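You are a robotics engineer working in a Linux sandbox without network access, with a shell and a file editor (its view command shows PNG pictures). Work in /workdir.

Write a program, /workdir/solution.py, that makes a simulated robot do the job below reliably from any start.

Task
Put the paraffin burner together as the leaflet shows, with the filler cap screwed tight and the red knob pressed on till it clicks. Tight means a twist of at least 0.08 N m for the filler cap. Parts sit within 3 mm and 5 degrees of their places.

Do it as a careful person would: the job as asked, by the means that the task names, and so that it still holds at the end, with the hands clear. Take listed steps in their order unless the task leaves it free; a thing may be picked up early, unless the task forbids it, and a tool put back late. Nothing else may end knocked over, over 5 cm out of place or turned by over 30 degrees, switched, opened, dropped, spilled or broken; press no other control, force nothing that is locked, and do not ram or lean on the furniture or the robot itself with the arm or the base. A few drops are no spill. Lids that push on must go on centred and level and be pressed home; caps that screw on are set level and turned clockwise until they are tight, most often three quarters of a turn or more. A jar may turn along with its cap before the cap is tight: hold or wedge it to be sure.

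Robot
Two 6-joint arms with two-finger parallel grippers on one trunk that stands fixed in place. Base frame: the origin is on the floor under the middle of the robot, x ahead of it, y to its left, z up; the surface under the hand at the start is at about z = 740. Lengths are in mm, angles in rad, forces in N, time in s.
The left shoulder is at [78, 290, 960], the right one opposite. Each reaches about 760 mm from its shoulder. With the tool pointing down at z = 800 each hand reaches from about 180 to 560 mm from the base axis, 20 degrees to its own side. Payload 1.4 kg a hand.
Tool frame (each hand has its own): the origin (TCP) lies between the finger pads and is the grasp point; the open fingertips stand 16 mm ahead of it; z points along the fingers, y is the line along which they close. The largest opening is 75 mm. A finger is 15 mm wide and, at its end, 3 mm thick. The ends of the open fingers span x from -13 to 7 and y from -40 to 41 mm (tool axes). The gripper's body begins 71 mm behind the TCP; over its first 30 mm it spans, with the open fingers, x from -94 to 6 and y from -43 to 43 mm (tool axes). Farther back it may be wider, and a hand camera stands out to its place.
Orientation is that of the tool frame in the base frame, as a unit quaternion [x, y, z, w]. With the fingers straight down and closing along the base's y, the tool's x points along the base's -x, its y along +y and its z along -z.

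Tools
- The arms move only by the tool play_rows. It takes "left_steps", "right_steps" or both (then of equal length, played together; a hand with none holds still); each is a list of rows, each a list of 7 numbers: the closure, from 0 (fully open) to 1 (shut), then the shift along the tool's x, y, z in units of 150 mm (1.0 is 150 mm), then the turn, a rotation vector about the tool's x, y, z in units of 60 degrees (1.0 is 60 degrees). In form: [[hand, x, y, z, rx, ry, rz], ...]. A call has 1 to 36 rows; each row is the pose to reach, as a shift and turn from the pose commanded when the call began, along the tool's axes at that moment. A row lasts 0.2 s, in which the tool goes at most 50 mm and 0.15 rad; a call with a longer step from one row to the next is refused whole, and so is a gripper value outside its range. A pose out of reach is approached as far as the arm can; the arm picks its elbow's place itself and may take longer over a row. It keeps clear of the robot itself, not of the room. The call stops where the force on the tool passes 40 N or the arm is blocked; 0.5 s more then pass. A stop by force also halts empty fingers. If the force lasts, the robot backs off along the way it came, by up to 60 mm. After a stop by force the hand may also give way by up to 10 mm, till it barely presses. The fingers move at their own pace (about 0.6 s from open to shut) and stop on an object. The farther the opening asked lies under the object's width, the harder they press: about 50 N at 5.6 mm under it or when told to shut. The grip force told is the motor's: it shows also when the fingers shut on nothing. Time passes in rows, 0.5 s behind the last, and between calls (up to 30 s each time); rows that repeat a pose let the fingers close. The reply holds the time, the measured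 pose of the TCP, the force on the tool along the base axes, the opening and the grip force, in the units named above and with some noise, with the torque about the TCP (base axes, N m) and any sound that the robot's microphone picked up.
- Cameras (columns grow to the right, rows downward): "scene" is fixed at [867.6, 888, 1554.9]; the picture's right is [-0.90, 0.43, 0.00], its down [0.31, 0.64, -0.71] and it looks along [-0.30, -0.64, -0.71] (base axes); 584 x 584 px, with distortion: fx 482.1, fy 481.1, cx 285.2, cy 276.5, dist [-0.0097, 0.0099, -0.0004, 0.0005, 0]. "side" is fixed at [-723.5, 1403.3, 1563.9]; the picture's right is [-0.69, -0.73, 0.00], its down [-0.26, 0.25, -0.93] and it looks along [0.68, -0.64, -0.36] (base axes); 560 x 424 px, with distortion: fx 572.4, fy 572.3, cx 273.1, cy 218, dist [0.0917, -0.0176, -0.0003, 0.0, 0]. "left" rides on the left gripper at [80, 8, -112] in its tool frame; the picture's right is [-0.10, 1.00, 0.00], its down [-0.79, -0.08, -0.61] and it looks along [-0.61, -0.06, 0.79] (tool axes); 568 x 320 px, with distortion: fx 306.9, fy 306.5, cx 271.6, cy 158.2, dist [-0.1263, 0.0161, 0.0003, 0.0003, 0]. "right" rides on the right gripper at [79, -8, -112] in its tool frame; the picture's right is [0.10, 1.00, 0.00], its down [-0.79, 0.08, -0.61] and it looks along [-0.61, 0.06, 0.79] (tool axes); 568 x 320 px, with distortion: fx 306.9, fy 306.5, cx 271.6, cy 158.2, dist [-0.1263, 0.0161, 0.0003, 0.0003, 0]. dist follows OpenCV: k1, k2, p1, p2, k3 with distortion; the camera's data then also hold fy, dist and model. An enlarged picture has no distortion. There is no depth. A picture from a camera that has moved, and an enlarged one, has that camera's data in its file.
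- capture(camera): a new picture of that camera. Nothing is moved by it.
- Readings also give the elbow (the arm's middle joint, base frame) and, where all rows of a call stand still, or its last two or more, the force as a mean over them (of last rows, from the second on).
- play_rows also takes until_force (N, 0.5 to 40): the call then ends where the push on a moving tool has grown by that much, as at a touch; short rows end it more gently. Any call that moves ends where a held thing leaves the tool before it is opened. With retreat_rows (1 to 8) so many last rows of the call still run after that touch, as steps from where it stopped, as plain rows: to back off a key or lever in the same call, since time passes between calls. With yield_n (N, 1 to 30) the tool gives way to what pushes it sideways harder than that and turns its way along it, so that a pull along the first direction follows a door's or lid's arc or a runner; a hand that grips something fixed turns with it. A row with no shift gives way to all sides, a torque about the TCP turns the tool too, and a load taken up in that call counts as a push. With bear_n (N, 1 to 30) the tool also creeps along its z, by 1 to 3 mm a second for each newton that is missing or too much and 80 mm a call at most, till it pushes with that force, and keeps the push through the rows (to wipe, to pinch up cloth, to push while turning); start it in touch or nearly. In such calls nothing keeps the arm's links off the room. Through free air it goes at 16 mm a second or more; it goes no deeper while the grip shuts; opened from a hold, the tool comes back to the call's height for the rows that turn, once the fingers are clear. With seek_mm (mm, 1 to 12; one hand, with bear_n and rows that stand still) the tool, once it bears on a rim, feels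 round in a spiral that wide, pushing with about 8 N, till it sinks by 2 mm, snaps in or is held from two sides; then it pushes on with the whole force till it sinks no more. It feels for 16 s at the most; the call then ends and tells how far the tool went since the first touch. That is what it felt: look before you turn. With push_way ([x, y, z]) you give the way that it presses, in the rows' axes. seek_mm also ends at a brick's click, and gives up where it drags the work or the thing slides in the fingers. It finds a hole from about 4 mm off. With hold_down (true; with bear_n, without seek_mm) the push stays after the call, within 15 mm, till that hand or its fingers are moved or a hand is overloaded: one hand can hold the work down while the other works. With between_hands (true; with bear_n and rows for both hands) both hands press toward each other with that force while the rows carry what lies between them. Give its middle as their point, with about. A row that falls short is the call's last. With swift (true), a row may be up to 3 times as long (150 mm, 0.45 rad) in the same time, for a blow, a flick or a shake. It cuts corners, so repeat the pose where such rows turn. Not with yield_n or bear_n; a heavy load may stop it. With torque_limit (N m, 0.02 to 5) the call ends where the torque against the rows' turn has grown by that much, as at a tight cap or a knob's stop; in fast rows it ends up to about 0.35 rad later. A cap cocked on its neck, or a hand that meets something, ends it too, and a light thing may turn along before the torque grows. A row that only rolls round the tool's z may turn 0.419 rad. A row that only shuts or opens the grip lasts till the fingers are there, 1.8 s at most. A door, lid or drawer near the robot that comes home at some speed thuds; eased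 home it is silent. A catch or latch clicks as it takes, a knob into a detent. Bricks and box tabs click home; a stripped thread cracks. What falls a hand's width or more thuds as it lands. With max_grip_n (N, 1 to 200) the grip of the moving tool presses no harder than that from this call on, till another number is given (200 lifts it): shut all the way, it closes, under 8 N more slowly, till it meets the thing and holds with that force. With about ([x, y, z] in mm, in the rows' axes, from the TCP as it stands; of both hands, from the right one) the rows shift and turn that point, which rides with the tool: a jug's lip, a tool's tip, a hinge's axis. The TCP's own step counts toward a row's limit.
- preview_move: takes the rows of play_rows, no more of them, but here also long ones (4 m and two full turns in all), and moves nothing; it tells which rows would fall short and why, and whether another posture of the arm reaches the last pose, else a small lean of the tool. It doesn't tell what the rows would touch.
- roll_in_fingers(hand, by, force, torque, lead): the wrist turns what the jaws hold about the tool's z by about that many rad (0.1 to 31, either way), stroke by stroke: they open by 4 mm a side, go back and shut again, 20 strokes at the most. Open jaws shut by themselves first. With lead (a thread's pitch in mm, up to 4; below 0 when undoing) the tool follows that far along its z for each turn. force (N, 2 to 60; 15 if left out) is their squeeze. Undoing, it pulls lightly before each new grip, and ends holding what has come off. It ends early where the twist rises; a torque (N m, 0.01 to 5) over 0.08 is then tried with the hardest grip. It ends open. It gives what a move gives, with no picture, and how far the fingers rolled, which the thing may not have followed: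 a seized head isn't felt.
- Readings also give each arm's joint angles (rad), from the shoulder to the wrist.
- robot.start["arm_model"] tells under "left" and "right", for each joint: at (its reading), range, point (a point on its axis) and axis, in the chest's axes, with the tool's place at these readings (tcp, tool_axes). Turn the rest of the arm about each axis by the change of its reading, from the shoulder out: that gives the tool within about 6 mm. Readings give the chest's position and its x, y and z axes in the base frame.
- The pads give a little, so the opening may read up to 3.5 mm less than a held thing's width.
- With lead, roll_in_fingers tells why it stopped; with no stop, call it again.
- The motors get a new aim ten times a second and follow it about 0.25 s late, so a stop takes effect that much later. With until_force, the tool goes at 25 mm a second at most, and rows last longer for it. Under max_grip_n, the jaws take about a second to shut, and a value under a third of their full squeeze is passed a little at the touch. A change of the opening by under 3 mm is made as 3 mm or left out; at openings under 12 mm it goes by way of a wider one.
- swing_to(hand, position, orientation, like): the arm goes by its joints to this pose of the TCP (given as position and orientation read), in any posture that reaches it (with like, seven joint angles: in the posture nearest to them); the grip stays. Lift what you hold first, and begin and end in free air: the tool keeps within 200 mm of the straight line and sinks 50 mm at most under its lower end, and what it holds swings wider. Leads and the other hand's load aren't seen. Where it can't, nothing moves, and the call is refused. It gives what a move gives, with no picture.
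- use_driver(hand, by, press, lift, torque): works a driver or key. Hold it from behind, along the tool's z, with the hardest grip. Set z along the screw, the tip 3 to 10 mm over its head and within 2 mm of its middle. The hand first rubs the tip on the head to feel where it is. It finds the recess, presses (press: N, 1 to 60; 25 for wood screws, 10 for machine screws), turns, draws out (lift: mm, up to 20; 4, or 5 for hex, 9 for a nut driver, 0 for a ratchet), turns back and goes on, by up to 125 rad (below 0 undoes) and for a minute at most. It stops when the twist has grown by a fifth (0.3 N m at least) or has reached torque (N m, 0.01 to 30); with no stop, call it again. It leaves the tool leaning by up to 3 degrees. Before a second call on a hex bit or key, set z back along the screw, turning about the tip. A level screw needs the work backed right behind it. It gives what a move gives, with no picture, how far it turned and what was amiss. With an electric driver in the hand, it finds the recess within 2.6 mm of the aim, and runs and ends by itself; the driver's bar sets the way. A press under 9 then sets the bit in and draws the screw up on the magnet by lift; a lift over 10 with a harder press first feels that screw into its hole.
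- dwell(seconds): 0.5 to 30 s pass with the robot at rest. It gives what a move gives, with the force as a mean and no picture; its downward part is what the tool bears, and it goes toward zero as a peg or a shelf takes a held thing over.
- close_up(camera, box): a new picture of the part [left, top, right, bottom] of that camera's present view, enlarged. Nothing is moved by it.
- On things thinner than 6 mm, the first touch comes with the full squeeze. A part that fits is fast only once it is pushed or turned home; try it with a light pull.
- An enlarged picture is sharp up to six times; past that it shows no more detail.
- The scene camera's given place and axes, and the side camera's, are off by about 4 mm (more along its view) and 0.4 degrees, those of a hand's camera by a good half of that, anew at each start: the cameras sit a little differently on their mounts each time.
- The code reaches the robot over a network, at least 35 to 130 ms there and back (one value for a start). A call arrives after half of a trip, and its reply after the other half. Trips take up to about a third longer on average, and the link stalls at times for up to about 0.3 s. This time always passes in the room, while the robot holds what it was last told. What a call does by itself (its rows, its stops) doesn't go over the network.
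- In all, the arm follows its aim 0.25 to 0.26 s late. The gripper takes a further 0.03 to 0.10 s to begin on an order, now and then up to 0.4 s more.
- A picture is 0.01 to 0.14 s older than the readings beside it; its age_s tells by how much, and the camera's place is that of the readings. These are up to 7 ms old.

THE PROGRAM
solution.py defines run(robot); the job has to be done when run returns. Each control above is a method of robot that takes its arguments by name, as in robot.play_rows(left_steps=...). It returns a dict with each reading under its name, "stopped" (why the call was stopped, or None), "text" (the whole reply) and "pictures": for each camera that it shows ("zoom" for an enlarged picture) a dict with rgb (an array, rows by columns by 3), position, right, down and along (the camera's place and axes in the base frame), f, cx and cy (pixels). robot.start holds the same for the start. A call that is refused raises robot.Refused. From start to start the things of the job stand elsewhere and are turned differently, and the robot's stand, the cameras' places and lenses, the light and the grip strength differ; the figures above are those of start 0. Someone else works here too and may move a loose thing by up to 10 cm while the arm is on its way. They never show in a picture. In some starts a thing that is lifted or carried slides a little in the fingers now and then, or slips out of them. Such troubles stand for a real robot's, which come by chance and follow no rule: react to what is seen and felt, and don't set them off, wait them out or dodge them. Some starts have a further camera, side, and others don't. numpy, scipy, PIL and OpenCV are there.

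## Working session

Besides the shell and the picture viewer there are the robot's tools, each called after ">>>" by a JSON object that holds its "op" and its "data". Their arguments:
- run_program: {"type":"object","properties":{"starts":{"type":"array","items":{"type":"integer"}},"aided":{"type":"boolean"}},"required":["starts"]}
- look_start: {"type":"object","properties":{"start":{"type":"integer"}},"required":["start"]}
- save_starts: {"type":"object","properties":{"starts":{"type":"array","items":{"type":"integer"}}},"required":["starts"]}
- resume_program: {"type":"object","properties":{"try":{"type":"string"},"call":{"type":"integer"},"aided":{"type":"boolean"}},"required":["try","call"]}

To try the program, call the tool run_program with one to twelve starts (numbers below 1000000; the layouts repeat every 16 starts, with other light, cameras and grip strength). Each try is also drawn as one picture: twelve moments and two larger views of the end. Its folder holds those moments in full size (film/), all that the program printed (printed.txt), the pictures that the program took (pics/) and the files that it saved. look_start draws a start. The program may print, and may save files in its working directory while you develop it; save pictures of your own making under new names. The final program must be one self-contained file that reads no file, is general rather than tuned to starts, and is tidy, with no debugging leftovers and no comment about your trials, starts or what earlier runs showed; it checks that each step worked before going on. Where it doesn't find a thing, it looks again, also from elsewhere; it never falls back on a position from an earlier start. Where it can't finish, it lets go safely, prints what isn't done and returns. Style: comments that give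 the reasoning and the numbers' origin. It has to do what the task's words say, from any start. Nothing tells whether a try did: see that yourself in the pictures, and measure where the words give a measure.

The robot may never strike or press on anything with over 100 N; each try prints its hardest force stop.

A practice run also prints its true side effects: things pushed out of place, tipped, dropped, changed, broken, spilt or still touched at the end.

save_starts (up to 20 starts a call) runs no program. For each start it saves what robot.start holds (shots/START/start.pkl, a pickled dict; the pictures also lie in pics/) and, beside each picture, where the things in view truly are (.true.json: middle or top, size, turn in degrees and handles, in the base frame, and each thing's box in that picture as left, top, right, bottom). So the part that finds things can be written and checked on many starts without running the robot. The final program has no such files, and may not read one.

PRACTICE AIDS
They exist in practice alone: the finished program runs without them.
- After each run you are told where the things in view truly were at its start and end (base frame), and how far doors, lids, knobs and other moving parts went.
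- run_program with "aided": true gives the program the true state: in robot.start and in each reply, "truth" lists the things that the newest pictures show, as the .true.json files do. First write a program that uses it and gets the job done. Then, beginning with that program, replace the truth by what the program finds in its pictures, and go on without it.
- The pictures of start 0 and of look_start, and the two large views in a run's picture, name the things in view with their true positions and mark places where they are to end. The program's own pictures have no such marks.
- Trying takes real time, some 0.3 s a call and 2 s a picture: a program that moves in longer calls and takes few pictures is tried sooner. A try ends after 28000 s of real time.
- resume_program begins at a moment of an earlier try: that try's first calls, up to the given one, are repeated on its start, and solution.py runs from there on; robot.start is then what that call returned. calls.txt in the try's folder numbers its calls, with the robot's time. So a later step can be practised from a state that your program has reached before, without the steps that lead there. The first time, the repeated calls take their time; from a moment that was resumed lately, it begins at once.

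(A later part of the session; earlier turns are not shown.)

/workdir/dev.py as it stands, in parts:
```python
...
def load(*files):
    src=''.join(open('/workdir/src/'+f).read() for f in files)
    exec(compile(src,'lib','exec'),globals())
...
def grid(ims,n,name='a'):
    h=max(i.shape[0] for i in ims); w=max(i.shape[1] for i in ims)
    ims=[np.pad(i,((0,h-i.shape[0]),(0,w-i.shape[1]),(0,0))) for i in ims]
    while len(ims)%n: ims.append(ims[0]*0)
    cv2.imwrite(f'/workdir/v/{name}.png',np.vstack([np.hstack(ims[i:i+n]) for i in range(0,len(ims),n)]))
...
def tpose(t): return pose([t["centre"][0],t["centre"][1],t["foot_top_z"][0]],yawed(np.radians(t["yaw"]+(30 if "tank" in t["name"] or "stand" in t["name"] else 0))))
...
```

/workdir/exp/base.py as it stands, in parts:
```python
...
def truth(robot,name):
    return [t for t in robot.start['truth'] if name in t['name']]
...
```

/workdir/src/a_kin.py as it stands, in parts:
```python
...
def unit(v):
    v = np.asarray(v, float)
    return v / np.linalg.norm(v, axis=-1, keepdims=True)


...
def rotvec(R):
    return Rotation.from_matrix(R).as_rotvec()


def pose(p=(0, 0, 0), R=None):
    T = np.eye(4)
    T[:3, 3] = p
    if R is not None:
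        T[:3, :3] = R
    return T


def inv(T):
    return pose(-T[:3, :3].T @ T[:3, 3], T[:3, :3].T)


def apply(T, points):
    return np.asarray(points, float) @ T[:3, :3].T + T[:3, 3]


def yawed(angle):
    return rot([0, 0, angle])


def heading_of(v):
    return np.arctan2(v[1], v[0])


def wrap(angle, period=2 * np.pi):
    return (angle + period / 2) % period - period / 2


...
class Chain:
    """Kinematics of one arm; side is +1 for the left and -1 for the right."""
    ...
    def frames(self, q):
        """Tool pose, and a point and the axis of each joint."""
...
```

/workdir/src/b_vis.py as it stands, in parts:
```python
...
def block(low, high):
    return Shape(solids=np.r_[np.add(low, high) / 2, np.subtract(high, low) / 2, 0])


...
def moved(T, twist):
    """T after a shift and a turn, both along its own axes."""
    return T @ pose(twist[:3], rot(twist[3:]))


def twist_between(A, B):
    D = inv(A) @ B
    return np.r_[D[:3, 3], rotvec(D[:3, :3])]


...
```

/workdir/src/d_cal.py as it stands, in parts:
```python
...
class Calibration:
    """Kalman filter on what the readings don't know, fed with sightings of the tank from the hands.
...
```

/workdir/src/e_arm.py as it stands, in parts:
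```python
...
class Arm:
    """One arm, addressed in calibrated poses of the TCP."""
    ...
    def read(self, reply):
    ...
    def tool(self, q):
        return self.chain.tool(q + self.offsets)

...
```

```bash
cd /workdir; cat > exp/calfit.py <<'E'
exec(open('dev.py').read()); load('e_arm.py')
from scipy.optimize import least_squares
D={}
for s in (16,22,24,25,26,27,28):
    tr=pickle.load(open(f'runs/010_start{s}/truth.pkl','rb'))
    t=tpose([t for t in tr['start'] if 'tank' in t['name']][0]); D[s]=(t,tr['sightings'])
    print(s,len(tr['sightings']),'err',tr['x'][24:26]-t[:2,3],tr['x'][27]-740, np.degrees(wrap(tr['x'][26]-heading_of(t[:,0]))).round(1))
CH={'left':Chain(1),'right':Chain(-1)}
def gravity(ch,q):
    T,p,a=ch.frames(q)
    ms=[((p[1]+p[2])/2,1.0,2),((p[2]+p[3])/2,1.0,3),((p[3]+p[4])/2,.4,4),(apply(T,[-44,0,-110]),.8,6)]
    tau=np.zeros(6)
    for c,m,n in ms:
        for j in range(n): tau[j]+=a[j]@np.cross(c-p[j],[0,0,-9.81*m])/1000
    return tau
def run(extra,free_tank=False,show=False):
    keys=list(D); ne=len(extra)
    pri=np.r_[np.radians([1,1,1,2.5,2.5,2.5]),[2.]*3,np.radians([.25]*3)]
    G={(s,i):gravity(CH[o[0]],o[1]) for s in keys for i,o in enumerate(D[s][1])}
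    def res(z):
        e=dict(zip(extra,z[:ne])); out=[]; raw=[]
        for k,s in enumerate(keys):
            x=z[ne+27*k:ne+27*k+27]; tank=moved(D[s][0],[x[24],x[25],0,0,0,x[26]])
            out+=[x[:12]/pri,x[12:24]/pri,x[24:]/[.4,.4,.006]]
            for i,(n,q,gm,seen,cov) in enumerate(D[s][1]):
                y=x[:12] if n=='left' else x[12:24]
                dq=y[:6]+G[s,i]*np.array([0,e.get('g2',0),e.get('g3',0),e.get('g4',0),e.get('g5',0),e.get('g6',0)])*.01+np.array([0,e.get('b2',0),e.get('b3',0),e.get('b4',0),0,0])*.01
                cam=CH[n].tool(q+dq)@pose([e.get('tx',0),0,e.get('tz',0)])@moved(gm,y[6:])
                S=seen.copy(); S[:3,3]*=1+e.get('scale',0)*.01
                r=twist_between(tank,cam@S); raw.append(r); out.append(r/[1,1,.7,.003,.003,.003])
        res.raw=np.array(raw)
        return np.concatenate(out+[z[:ne]*.05])
    z=np.zeros(ne+27*len(keys))
    for it in range(3):
        r=res(z); J=np.array([(res(z+d)-r)/1e-5 for d in np.eye(len(z))*1e-5]).T; z=z-np.linalg.lstsq(J,r,rcond=None)[0]
    r=res(z); sd=np.sqrt(np.diag(np.linalg.inv(J.T@J)))[:ne]
    print(extra,z[:ne],'+-',sd,'cost %.0f'%(r@r),'rms',res.raw.std(0)*[1,1,1,57,57,57])
    X=z[ne:].reshape(-1,27); X=np.vstack([X[:,:12],X[:,12:24]])*np.r_[[57.3]*6,1,1,1,[57.3]*3]
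    if show: print('mean',X.mean(0),'\nsd  ',X.std(0))
run([],show=True); run(['scale']); run(['g2','g3','g4','g5'],show=True); run(['scale','g2','g3','g4','g5','tx','tz'],show=True)
E
time python3 exp/calfit.py
```

```text
16 11 err [12.58  1.78] 2.8144092692424465 1.1
22 11 err [ 22.78 -28.15] 0.06147708712626354 -3.4
24 11 err [-0.24 12.05] -1.9931755347786293 1.1
25 6 err [ 6.51 -0.56] -2.1437309191868508 -0.3
26 11 err [-11.02   2.85] 1.2914534954106784 0.8
27 11 err [ 8.3  -2.89] -1.0038425206271313 -0.1
28 11 err [11.7  -2.87] -1.7237440863154916 -0.2
[] [] +- [] cost 90386 rms [15.01  8.73  3.53  2.08  2.08  1.12]
mean [  0.62   0.71  -1.6    1.63  -0.38  -8.04  -1.05 -12.18  -4.69  -1.47   0.34   0.35] 
sd   [ 3.59  2.75  3.5   4.25  4.07 18.66 28.76 32.09 11.73  3.07  2.98  3.29]
['scale'] [-3.2] +- [0.12] cost 89702 rms [14.96  8.66  3.41  2.09  2.08  1.11]
['g2', 'g3', 'g4', 'g5'] [ 0.   -1.12  1.83  5.38] +- [0.02 0.11 0.23 0.72] cost 90213 rms [15.    8.75  3.46  2.06  2.07  1.13]
mean [  0.62   0.85   0.66   1.96  -0.43  -8.06  -1.1  -13.31  -3.27  -1.68   0.32   0.33] 
sd   [ 3.61  2.91  3.69  4.28  4.08 18.7  28.7  32.   11.81  3.04  2.9   3.22]
['scale', 'g2', 'g3', 'g4', 'g5', 'tx', 'tz'] [-5.13 -0.04 -2.17  5.19 11.66  9.54 42.01] +- [0.16 0.02 0.12 0.26 0.78 0.71 1.17] cost 87906 rms [14.77  8.97  3.22  2.01  2.1   1.09]
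mean [ 0.68  0.71  0.24  4.73 -0.34 -8.06  0.31 -0.89 -0.64 -1.9   0.26  0.23] 
sd   [ 3.7   2.8   4.18  4.46  3.98 18.61 27.6  31.58 11.42  3.15  2.87  3.26]
real	0m26.429s
user	0m27.812s
sys	0m0.061s
```

```bash
cd /workdir; grep -v "album\|True" runs/010_start22/log.txt | cut -c1-110 | sed -n 10,30p; grep -v "album\|True" runs/010_start25/log.txt | cut -c1-110 | sed -n 12,30p
```

```text
[   34|  48] tank [588.04 267.81  -1.05 740.53]
[   39|  53] #6 cal 0.65 824
[   39|  53] tank [588.02 267.56  -1.05 740.49]
[   52|  67] #7 spot tank 0.51 766
[   52|  67] tank [585.98 247.77  -1.09 740.01]
[   57|  72] #8 cal 0.59 748
[   57|  72] tank [600.23 238.56  -1.11 740.15]
[   61|  76] #9 cal 0.57 783
[   61|  76] tank [578.71 249.03  -1.1  740.14]
[   65|  81] #10 cal 0.56 776
[   65|  81] tank [593.44 242.08  -1.11 740.03]
[   67|  85] #11 cal 0.57 775
[   67|  85] tank [592.78 241.85  -1.11 740.06]
[   79|  95] cal [ 2.33 -0.09 -0.05 -3.44 -0.77 -0.18] [-2.76  1.11  0.31  5.42  0.04  1.62] [592.78 241.85  -
[  122| 136]   REPLY left ["left hand out of reach, approached as far as the arm can: row 9 (row 9: the arm wo
[  129| 143]   REPLY left ["left hand out of reach, approached as far as the arm can: row 15 (row 15: the arm 
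[  136| 150]   REPLY left ["left hand out of reach, approached as far as the arm can: row 7 (row 7: the arm wo
[   77|  81] #9 cal 0.6 778
[   77|  81] tank [574.05 280.66  -1.14 737.85]
[   78|  84] #10 cal 0.6 779
[   78|  84] tank [574.33 280.53  -1.14 737.85]
[   80|  87] #11 cal 0.6 779
[   80|  87] tank [574.51 280.44  -1.14 737.86]
[   91|  96] cal [ 0.02 -1.37 -1.38  1.22  1.35 -0.1 ] [ 0.04  0.47  0.42 -0.96  1.66  0.11] [574.51 280.44  -
```

```bash
cd /workdir; grep -v "album\|True" runs/010_start25/log.txt | cut -c1-90 | sed -n 1,12p;  grep -v "album\|True" runs/010_start22/log.txt | cut -c1-90 | sed -n 1,9p; cat > /tmp/t.py <<'E'
exec(open('dev.py').read())
ims=[cv2.resize(cv2.imread(f'runs/010_start{s}/n{n:03d}.jpg'),None,fx=.6,fy=.6,interpolation=cv2.INTER_AREA) for s,n in ((25,1),(25,2),(25,3),(25,4),(25,5),(25,6),(22,6),(22,7),(22,8))]
grid(ims,3)
E
python3 /tmp/t.py
```

```text
[    0|  16] #1 spot tank 0.39 500
[    0|  16] tank [558.34 306.43  -1.06 736.98]
[   10|  22] #2 cal 0.65 807
[   17|  27] #3 cal 0.71 675
[   30|  38] #4 cal 0.63 740
[   42|  48] #5 cal 0.69 765
[   45|  51] #6 cal 0.68 815
[   69|  73] #7 spot tank 0.59 784
[   69|  73] tank [569.8  284.83  -1.12 737.69]
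[   74|  77] #8 cal 0.61 780
[   74|  77] tank [573.21 281.09  -1.13 737.85]
[   77|  81] #9 cal 0.6 778
[    0|  18] #1 spot tank 0.62 577
[    0|  18] tank [590.42 267.53  -1.05 740.56]
[   10|  23] #2 cal 0.65 825
[   10|  23] tank [592.   267.42  -1.05 740.2 ]
[   14|  28] #3 cal 0.71 810
[   14|  28] tank [591.7  268.18  -1.05 739.92]
[   24|  36] #4 cal 0.62 759
[   24|  36] tank [589.5  268.67  -1.05 741.05]
[   34|  48] #5 cal 0.7 786
```

View /workdir/v/a.png

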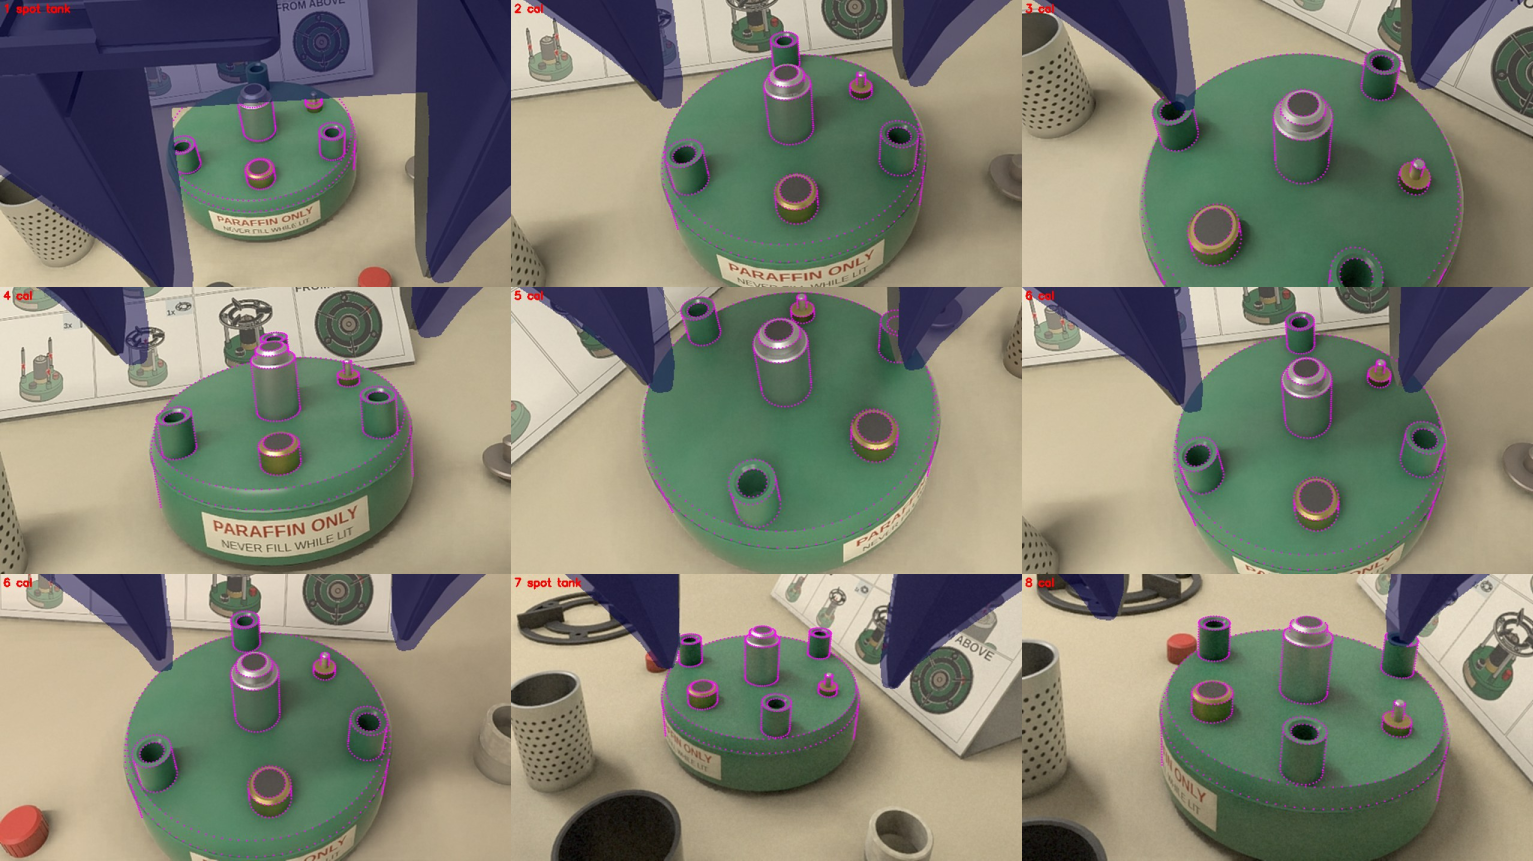

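```bash
cd /workdir; python3 - <<'E'
p='exp/calfit.py'; s=open(p).read()
s=s.replace("D[s]=(t,tr['sightings'])","D[s]=(t,tr['sightings'][1:] if s==25 else tr['sightings'])")
s=s.replace("    print(s,len(tr","    if 0: print(s,len(tr")
s=s.replace("    if show: print(","    if show==2: print((res.raw*[1,1,1,57,57,57])[11:22])\n    if show: print(")
s=s[:s.index("run([],show")]+"run([],show=2); run(['scale']); run(['g2','g3','g4','g5'],show=True); run(['scale','g2','g3','g4','g5','tx','tz'],show=True)\n"
open(p,'w').write(s)
E
python3 exp/calfit.py
```

```text
[] [] +- [] cost 90366 rms [15.11  8.79  3.55  2.09  2.09  1.13]
[[  0.99  -1.2    0.56  -0.35   0.09   0.05]
 [  0.77   1.65   1.04  -0.12   0.01   0.09]
 [  2.94   1.3    2.3    0.05   0.48  -0.06]
 [  0.12   2.02  -5.69  -0.09   0.26   0.24]
 [  0.38   3.29   1.62  -0.52  -0.1   -0.  ]
 [  1.18   0.95   0.74  -0.09   0.16  -0.03]
 [ -4.78  -3.69  -1.94  -0.19   0.03   0.4 ]
 [  8.16   7.06   0.38   0.21  -0.03  -0.63]
 [-11.07  -7.74  -1.03  -0.27   0.14   0.35]
 [  4.2    2.28   1.49   0.32  -0.13  -0.28]
 [  2.34   1.61   0.98   0.15   0.    -0.32]]
mean [  0.53   0.71  -1.39   1.52  -0.48  -7.84  -1.01 -12.46  -4.63  -1.47   0.35   0.35] 
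sd   [ 3.59  2.75  3.51  4.27  4.04 18.73 28.76 31.97 11.75  3.07  2.98  3.29]
['scale'] [-3.22] +- [0.12] cost 89680 rms [15.06  8.72  3.43  2.1   2.1   1.12]
['g2', 'g3', 'g4', 'g5'] [ 0.   -1.08  1.78  5.38] +- [0.02 0.11 0.23 0.72] cost 90205 rms [15.1   8.81  3.48  2.07  2.09  1.13]
mean [  0.52   0.8    0.69   1.8   -0.53  -7.87  -1.06 -13.43  -3.25  -1.68   0.32   0.33] 
sd   [ 3.61  2.91  3.65  4.31  4.05 18.77 28.72 31.93 11.82  3.04  2.9   3.23]
['scale', 'g2', 'g3', 'g4', 'g5', 'tx', 'tz'] [-5.25 -0.04 -2.08  5.2  11.9  10.2  43.87] +- [0.16 0.02 0.12 0.26 0.78 0.72 1.19] cost 87791 rms [14.86  9.06  3.24  2.02  2.12  1.09]
mean [ 0.59  0.37  0.33  4.49 -0.44 -7.86  0.33 -0.89 -0.65 -1.92  0.27  0.23] 
sd   [ 3.71  2.66  3.86  4.64  3.94 18.68 27.61 31.43 11.4   3.15  2.88  3.27]
```

```bash
cd /workdir; cat > exp/calfit2.py <<'E'
src=open('exp/calfit.py').read(); exec(src[:src.index('def run(')])
pri=np.r_[np.radians([1,1,1,2.5,2.5,2.5]),[2.]*3,np.radians([.25]*3)]
for s in D:
  for name in ('left','right'):
    O=[o for o in D[s][1] if o[0]==name]
    if len(O)<3: continue
    def res(z):
        y=z[:12]; tank=moved(D[s][0],[z[12],z[13],0,0,0,z[14]]); out=[y/pri,z[12:15]/[.4,.4,.006],z[15:]/.01]; raw=[]
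        for i,(n,q,gm,seen,cov) in enumerate(O):
            dq=y[:6].copy(); dq[0]+=z[15+i]
            r=twist_between(tank,CH[n].tool(q+dq)@moved(gm,y[6:])@seen); r[5]=wrap(r[5],2*np.pi/3); raw.append(r); out.append(r/[1,1,.7,.003,.003,.003])
        res.raw=np.array(raw); return np.concatenate(out)
    z=least_squares(res,np.zeros(15+len(O)),x_scale='jac').x; c=(res(z)**2).sum()
    q1=[o[1][0] for o in O]
    print(s,name[0],'cost %3.0f'%c,'J1 play',np.degrees(z[15:]),'dir',np.sign(np.diff(q1)).astype(int),'off',np.degrees(z[:6]).round(1),z[6:9].round(1),'rms',res.raw.std(0)[:3].round(1), 'yaw', [int(round(twist_between(D[s][0],CH[n].tool(q)@gm@seen)[5]/2.09)) for n,q,gm,seen,cov in O])
E
python3 exp/calfit2.py | cut -c1-250
```

```text
16 l cost  51 J1 play [-0.14  0.25  0.09  0.17  0.08  0.03] dir [-1  1 -1 -1  1] off [ 1.5  0.1  1.3 -0.5  3.6 -1. ] [1.7 1.5 3.2] rms [0.7 0.5 0.7] yaw [1, 1, 1, 1, 1, 1]
16 r cost  33 J1 play [-0.09  0.23 -0.02 -0.05  0.14] dir [-1  1  1 -1] off [ 0.7 -1.1  1.3 -4.2 -1.2  1.3] [ 3.8 -3.  -2.6] rms [0.4 0.2 0.7] yaw [0, 0, 0, 0, 0]
22 l cost 194 J1 play [-0.03  0.01 -0.29  0.11  0.23 -0.09] dir [-1  1 -1 -1  1] off [-0.1 -0.8  0.4 -2.7 -0.7  0. ] [ -0.6 -10.2  -8.8] rms [0.9 1.2 2.5] yaw [0, 0, 0, 0, 0, 0]
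22 r cost 103 J1 play [-0.5   0.76 -0.91  0.24  0.19] dir [-1  1  1 -1] off [-0.6  3.  -2.8  6.6 -0.1  1.3] [0.7 3.2 1.1] rms [0.3 2.6 1.1] yaw [0, 0, 0, 0, 0]
24 l cost  26 J1 play [ 0.15 -0.01  0.08 -0.1  -0.13] dir [ 1 -1 -1  1] off [-0.1  0.   1.   0.8  0.3 -1.9] [0.6 1.2 3.9] rms [0.4 0.4 0.9] yaw [0, 0, 0, 0, 0]
24 r cost 108 J1 play [-0.68  0.08  0.49  0.12 -0.13  0.24] dir [ 1 -1  1  1 -1] off [ 0.4  1.6 -2.3 -0.3 -0.5 -2. ] [-3.2 -4.  -9.9] rms [1.  1.6 0.6] yaw [0, 0, 0, 0, 0, 0]
25 r cost   4 J1 play [-0.04  0.17 -0.01 -0.01 -0.01] dir [-1  1  1  0] off [ 0.3  0.1  0.4 -0.6  1.5  0. ] [ 0.3 -1.3 -1.2] rms [0.2 0.2 0.2] yaw [0, 0, 0, 0, 0]
26 l cost 127 J1 play [-0.17  0.14  0.14  0.06 -0.12 -0.1 ] dir [-1  1 -1 -1  1] off [-0.2 -0.   1.2  1.2  0.1  5. ] [-0.7  4.4  2.8] rms [0.8 0.8 2. ] yaw [0, 0, 0, 0, 0, 0]
26 r cost   6 J1 play [-0.16 -0.19 -0.04  0.11  0.11] dir [ 1  1 -1 -1] off [-0.5  0.5  0.5  1.4  0.2 -2. ] [-1.   0.7  0.7] rms [0.2 0.4 0.3] yaw [0, 0, 0, 0, 0]
27 l cost  70 J1 play [-0.06  0.09 -0.25  0.1   0.24 -0.06] dir [-1  1 -1 -1  1] off [ 0.2 -0.2 -0.  -1.3 -0.2 -1.5] [-1.6 -4.5 -6.8] rms [0.6 0.5 1.2] yaw [0, 0, 0, 0, 0, 0]
27 r cost  13 J1 play [-0.04  0.05 -0.02  0.05  0.18] dir [-1  1  1 -1] off [ 0.7 -0.4  0.6 -0.9  1.2 -1.8] [ 0.5 -1.5 -3. ] rms [0.1 0.3 0.6] yaw [0, 0, 0, 0, 0]
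28 l cost  94 J1 play [-0.23  0.15 -0.36  0.15  0.23 -0.1 ] dir [-1  1 -1 -1  1] off [-0.5 -0.3  0.1 -1.7 -2.8 -3.3] [-1.7 -4.9 -4.6] rms [0.6 0.6 1.9] yaw [0, 0, 0, 0, 0, 0]
28 r cost  33 J1 play [-0.07  0.19 -0.01 -0.15  0.15] dir [-1  1  1 -1] off [ 0.3 -0.1 -0.5 -0.5  0.4  2.1] [ 1.7 -1.6 -4.1] rms [0.3 0.6 1.1] yaw [0, 0, 0, 0, 0]
```

```bash
cd /workdir; cat > /tmp/t.py <<'E'
exec(open('dev.py').read()); load('e_arm.py')
class R: pass
for k in (0,3,6,8,9,10,12):
    r=R(); r.start=st=pickle.load(open(f'shots/{k}/start.pkl','rb')); cal=Calibration()
    print(k,st['chest position'],end=' ')
    for n in ('left','right'):
        a=Arm(r,n,cal); q=np.delete(st[n+'_joint angles'],2)
        print(a.chain.tool(q)[:3,3]-st[n+'_position'], a.given_mount[:3,3], np.degrees(rotvec(a.given_mount[:3,:3])).round(1), st['pictures'][n]['f'], end=' | ')
    print()
for s in (16,22,24,25,26,27,28):
    tr=pickle.load(open(f'runs/010_start{s}/truth.pkl','rb')); print(s,[(m[:3,3].round(1).tolist(),np.degrees(rotvec(m[:3,:3])).round(1).tolist()) for m in tr['mounts']])
E
python3 /tmp/t.py | cut -c1-260
```

```text
0 [-0.1, -0.0, 959.9] [-0.08  0.32 -0.18] [  78.7     8.73 -112.72] [-28.4 -31.4  91.7] 306.9 | [ 0.01 -0.11  0.15] [  80.2    -7.08 -111.35] [-30.7 -27.7  81.1] 306.9 | 
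3 [-0.1, 0.3, 959.9] [ 0.21 -0.18  0.12] [  78.27    8.49 -112.75] [-28.5 -31.4  91.8] 306.9 | [-0.52  0.17 -0.09] [  80.69   -7.13 -111.08] [-30.7 -27.8  81.1] 306.9 | 
6 [0.1, 0.2, 959.9] [ 0.06  0.11 -0.18] [  78.3     8.76 -112.29] [-28.5 -31.3  91.8] 306.9 | [0.36 0.04 0.52] [  80.17   -7.02 -111.44] [-30.5 -27.6  81.1] 306.9 | 
8 [0.0, 0.1, 959.9] [-0.09  0.15  0.42] [  78.34    8.42 -112.72] [-28.4 -31.4  91.8] 306.9 | [ 0.01 -0.34 -0.07] [  80.62   -7.25 -111.2 ] [-30.6 -27.8  81.2] 306.9 | 
9 [0.1, 0.0, 960.1] [ 0.15 -0.08  0.19] [  78.36    8.4  -112.81] [-28.3 -31.4  91.8] 306.9 | [0.04 0.36 0.  ] [  80.45   -7.19 -111.22] [-30.5 -27.9  81.1] 306.9 | 
10 [0.2, -0.1, 959.9] [-0.05  0.57 -0.2 ] [  78.64    8.55 -112.42] [-28.5 -31.5  91.8] 306.9 | [ 0.03 -0.03 -0.1 ] [  80.32   -7.24 -111.34] [-30.6 -27.8  81.1] 306.9 | 
12 [-0.0, 0.0, 959.9] [-0.07  0.35 -0.25] [  78.41    8.69 -112.43] [-28.4 -31.5  91.8] 306.9 | [-0.21  0.1   0.04] [  80.59   -7.07 -111.28] [-30.7 -27.8  81.1] 306.9 | 
16 [([78.4, 8.8, -112.5], [-28.5, -31.4, 91.8]), ([80.6, -7.0, -111.7], [-30.6, -27.8, 81.0])]
22 [([78.5, 8.9, -112.3], [-28.5, -31.5, 91.7]), ([80.5, -6.9, -111.6], [-30.6, -27.7, 81.0])]
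24 [([78.5, 8.8, -112.5], [-28.5, -31.5, 91.8]), ([80.5, -6.8, -111.3], [-30.7, -27.9, 81.1])]
25 [([78.3, 8.8, -112.5], [-28.4, -31.5, 91.8]), ([80.4, -7.1, -111.2], [-30.5, -27.8, 81.1])]
26 [([78.4, 8.7, -112.5], [-28.4, -31.4, 91.9]), ([80.5, -7.2, -111.3], [-30.6, -27.8, 81.1])]
27 [([78.6, 8.5, -112.6], [-28.6, -31.4, 91.7]), ([80.5, -6.9, -111.0], [-30.6, -27.7, 81.0])]
28 [([78.6, 8.8, -112.3], [-28.4, -31.3, 91.8]), ([80.8, -7.1, -111.1], [-30.5, -27.7, 81.1])]
```

```bash
cd /workdir; cat > exp/calfit3.py <<'E'
src=open('exp/calfit.py').read(); exec(src[:src.index('def run(')])
pri=np.r_[np.radians([1,1,1,2.5,2.5,2.5]),[2.]*3,np.radians([.25]*3)]
for s,name in ((22,'left'),(22,'right'),(24,'right'),(26,'left'),(28,'left'),(27,'left')):
    O=[o for o in D[s][1] if o[0]==name]; N=len(O); best=[]
    for j in range(6):
      def res(z):
        y=z[:12]; tank=moved(D[s][0],[z[12],z[13],0,0,0,z[14]]); out=[y/pri,z[12:15]/[.4,.4,.006],z[15:15+N]/.003,z[15+N:]/.03]
        for i,(n,q,gm,seen,cov) in enumerate(O):
            dq=y[:6].copy(); dq[0]+=z[15+i]; dq[j]+=z[15+N+i]
            r=twist_between(tank,CH[n].tool(q+dq)@moved(gm,y[6:])@seen); out.append(r/[1,1,.7,.003,.003,.003])
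        return np.concatenate(out)
      z=least_squares(res,np.zeros(15+2*N),x_scale='jac').x; best.append(((res(z)**2).sum(),j,z))
    c,j,z=min(best,key=lambda b:b[0])
    print(s,name,[int(b[0]) for b in best],'J%d'%(j+1),np.degrees(z[15+N:]),'\n    tau',np.array([gravity(CH[name],o[1])[j] for o in O]),'q',np.array([o[1][j] for o in O]),'cam',z[6:9])
E
python3 exp/calfit3.py | cut -c1-250
```

```text
22 left [193, 93, 102, 152, 188, 196] J2 [-1.13 -0.69 -0.49 -1.63 -0.52 -0.73] 
    tau [5.41 7.8  8.67 3.65 8.8  7.84] q [ 0.18  0.5   0.67 -0.16  0.7   0.5 ] cam [-0.53 -6.36 -6.25]
22 right [97, 118, 104, 91, 118, 141] J4 [0.14 0.93 0.07 0.65 0.63] 
    tau [0.66 0.74 0.76 0.75 0.76] q [0.94 0.91 0.78 0.92 0.84] cam [-0.75  2.69  3.95]
24 right [105, 97, 88, 107, 124, 122] J3 [-1.66 -0.55 -0.66 -0.55 -0.51 -0.54] 
    tau [4.22 4.67 4.34 4.79 4.55 4.67] q [1.75 1.06 0.49 1.75 0.79 1.05] cam [-4.38 -4.11 -7.83]
26 left [126, 69, 71, 96, 115, 125] J2 [-0.04  0.39  0.11  0.86  0.12 -0.01] 
    tau [5.78 5.32 7.65 0.86 7.33 8.43] q [ 0.23  0.11  0.49 -0.62  0.44  0.64] cam [-0.84  2.03  3.6 ]
28 left [93, 49, 57, 84, 95, 98] J2 [-0.46 -0.44 -0.02 -0.94 -0.36 -0.38] 
    tau [5.61 7.34 8.97 3.35 8.58 7.58] q [ 0.2   0.42  0.74 -0.21  0.66  0.46] cam [-1.2  -2.51 -3.38]
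27 left [69, 47, 56, 69, 70, 71] J2 [-0.54 -0.44 -0.13 -0.73 -0.22 -0.13] 
    tau [4.36 6.54 9.25 2.48 8.88 8.63] q [ 0.01  0.3   0.8  -0.34  0.72  0.66] cam [-1.26 -2.31 -5.43]
```

```bash
cd /workdir; cat > exp/calfit4.py <<'E'
src=open('exp/calfit.py').read(); exec(src[:src.index('def run(')])
from scipy.optimize import minimize
from scipy.linalg import block_diag
import os
def jac(ch,q,cam,P):
    T,p,a=ch.frames(q); R=P[:3,:3].T
    Jq=np.vstack([R@np.cross(a,P[:3,3]-p).T,R@a.T])
    Rc=R@cam[:3,:3]; d=R@(P[:3,3]-cam[:3,3])
    Jc=np.block([[Rc,np.cross(Rc.T,d).T],[np.zeros((3,3)),Rc]])
    L=np.array([unit(p[2]-p[1]),unit(p[3]-p[2]),unit(p[4]-p[3]),T[:3,2]]).T
    return Jq,Jc,np.vstack([R@L,np.zeros((3,4))])
sets=[]
for s in D:
  for name in ('left','right'):
    O=[o for o in D[s][1] if o[0]==name]
    if len(O)<3: continue
    y=np.zeros(6); ch=CH[name]
    for it in range(3):
        F={}; r=[]
        for n,q,gm,seen,cov in O:
            cam=ch.tool(q+y)@gm; P=cam@seen; k=round(twist_between(D[s][0],P)[5]/2.094); P=P@pose(R=yawed(-k*2*np.pi/3))
            Jq,Jc,JL=jac(ch,q+y,cam,P); r.append(twist_between(P,D[s][0])+Jq@y); tau=gravity(ch,q)
            B=np.vstack([P[:3,:3].T,np.zeros((3,3))])
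            for key,v in dict(off123=Jq[:,:3],off456=Jq[:,3:],slope123=(Jq*(q-[0,.4,1.3,.8,1.57,0]))[:,:3],slope456=(Jq*(q-[0,.4,1.3,.8,1.57,0]))[:,3:],
                 harm123=np.c_[(Jq*np.sin(q))[:,:3],(Jq*np.cos(q))[:,:3]],harm456=np.c_[(Jq*np.sin(q))[:,3:],(Jq*np.cos(q))[:,3:]],
                 two123=np.c_[(Jq*np.sin(2*q))[:,:3],(Jq*np.cos(2*q))[:,:3]],two456=np.c_[(Jq*np.sin(2*q))[:,3:],(Jq*np.cos(2*q))[:,3:]],
                 sag=Jq*tau*[0,.1,.2,1,1,1],links=JL,base=B,camt=Jc[:,:3],camr=Jc[:,3:],truth=np.eye(6)[:,[0,1,5]]*[.4,.4,.006],
                 _p1=Jq[:,:1],_p23=Jq[:,1:3],_p4=Jq[:,3:4],_p5=Jq[:,4:5],_p6=Jq[:,5:],_cov=np.linalg.cholesky(cov),_t=np.eye(6)[:,:3],_r=np.eye(6)[:,3:]).items(): F.setdefault(key,[]).append(v)
        r=np.concatenate(r); A=np.c_[np.vstack(F['off123']),np.vstack(F['off456'])]; W=np.tile([1,1,1,300,300,300],len(O))
        y=np.linalg.solve((A*W[:,None]).T@(A*W[:,None])+np.eye(6)*3e3,(A*W[:,None]).T@(r*W))
    K={k:(block_diag(*[m@m.T for m in v]) if k[0]=='_' else np.vstack(v)@np.vstack(v).T) for k,v in F.items()}
    sets.append((r,K,s,name))
d=np.pi/180
init=dict(off123=d,off456=2*d,slope123=.5*d,slope456=.5*d,harm123=.5*d,harm456=.5*d,two123=.2*d,two456=.2*d,sag=.3*d,links=1,base=1,camt=2,camr=.2*d,_p1=.2*d,_p23=.1*d,_p4=.1*d,_p5=.1*d,_p6=.1*d,_cov=1,_t=.3,_r=.05*d)
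def fit(keys):
    def f(z):
        c=0; g=np.zeros(len(z)); v=np.exp(2*z)
        for r,K,_,_ in sets:
            S=K['truth']+sum(vi*K[k] for vi,k in zip(v,keys)); Si=np.linalg.inv(S); a=Si@r
            c+=r@a+np.linalg.slogdet(S)[1]; M=Si-np.outer(a,a); g+=[2*vi*(M*K[k]).sum() for vi,k in zip(v,keys)]
        return c,g
    o=minimize(f,np.log([init[k] for k in keys]),jac=True,method='L-BFGS-B')
    print('%.0f'%o.fun,{k:round(float(np.exp(z)/(1 if k in('links','base','camt','_cov','_t') else d)),2) for k,z in zip(keys,o.x)})
b=['off123','off456','camt','camr','_p1','_p23','_p4','_p5','_p6','_cov','_t','_r']
for e in ([],['slope123','slope456'],['harm123','harm456'],['two123','two456'],['sag'],['links','base']): fit(b+e)
fit(list(init))
E
python3 exp/calfit4.py
```

```text
-1337 {'off123': 0.81, 'off456': 1.98, 'camt': 4.69, 'camr': 0.17, '_p1': 0.14, '_p23': 0.04, '_p4': 0.04, '_p5': 0.11, '_p6': 0.0, '_cov': 0.57, '_t': 2.02, '_r': 0.0}
-1340 {'off123': 0.8, 'off456': 1.98, 'camt': 4.65, 'camr': 0.16, '_p1': 0.14, '_p23': 0.0, '_p4': 0.06, '_p5': 0.11, '_p6': 0.0, '_cov': 0.59, '_t': 1.96, '_r': 0.0, 'slope123': 0.11, 'slope456': 0.0}
-1339 {'off123': 0.8, 'off456': 1.98, 'camt': 4.65, 'camr': 0.16, '_p1': 0.14, '_p23': 0.0, '_p4': 0.06, '_p5': 0.11, '_p6': 0.0, '_cov': 0.58, '_t': 1.96, '_r': 0.0, 'harm123': 0.1, 'harm456': 0.0}
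-1339 {'off123': 0.81, 'off456': 1.98, 'camt': 4.66, 'camr': 0.16, '_p1': 0.14, '_p23': 0.0, '_p4': 0.06, '_p5': 0.11, '_p6': 0.0, '_cov': 0.58, '_t': 1.97, '_r': 0.0, 'two123': 0.05, 'two456': 0.0}
-1338 {'off123': 0.81, 'off456': 1.97, 'camt': 4.66, 'camr': 0.17, '_p1': 0.15, '_p23': 0.0, '_p4': 0.06, '_p5': 0.1, '_p6': 0.0, '_cov': 0.56, '_t': 1.96, '_r': 0.0, 'sag': 0.38}
-1561 {'off123': 0.55, 'off456': 2.2, 'camt': 2.01, 'camr': 0.15, '_p1': 0.18, '_p23': 0.0, '_p4': 0.09, '_p5': 0.13, '_p6': 0.05, '_cov': 0.5, '_t': 0.71, '_r': 0.0, 'links': 0.0, 'base': 6.6}
-1560 {'off123': 0.34, 'off456': 2.13, 'slope123': 0.24, 'slope456': 0.0, 'harm123': 0.0, 'harm456': 0.0, 'two123': 0.0, 'two456': 0.0, 'sag': 0.45, 'links': 0.0, 'base': 6.37, 'camt': 1.99, 'camr': 0.15, '_p1': 0.16, '_p23': 0.0, '_p4': 0.0, '_p5': 0.14, '_p6': 0.03, '_cov': 0.5, '_t': 0.81, '_r': 0.0}
```

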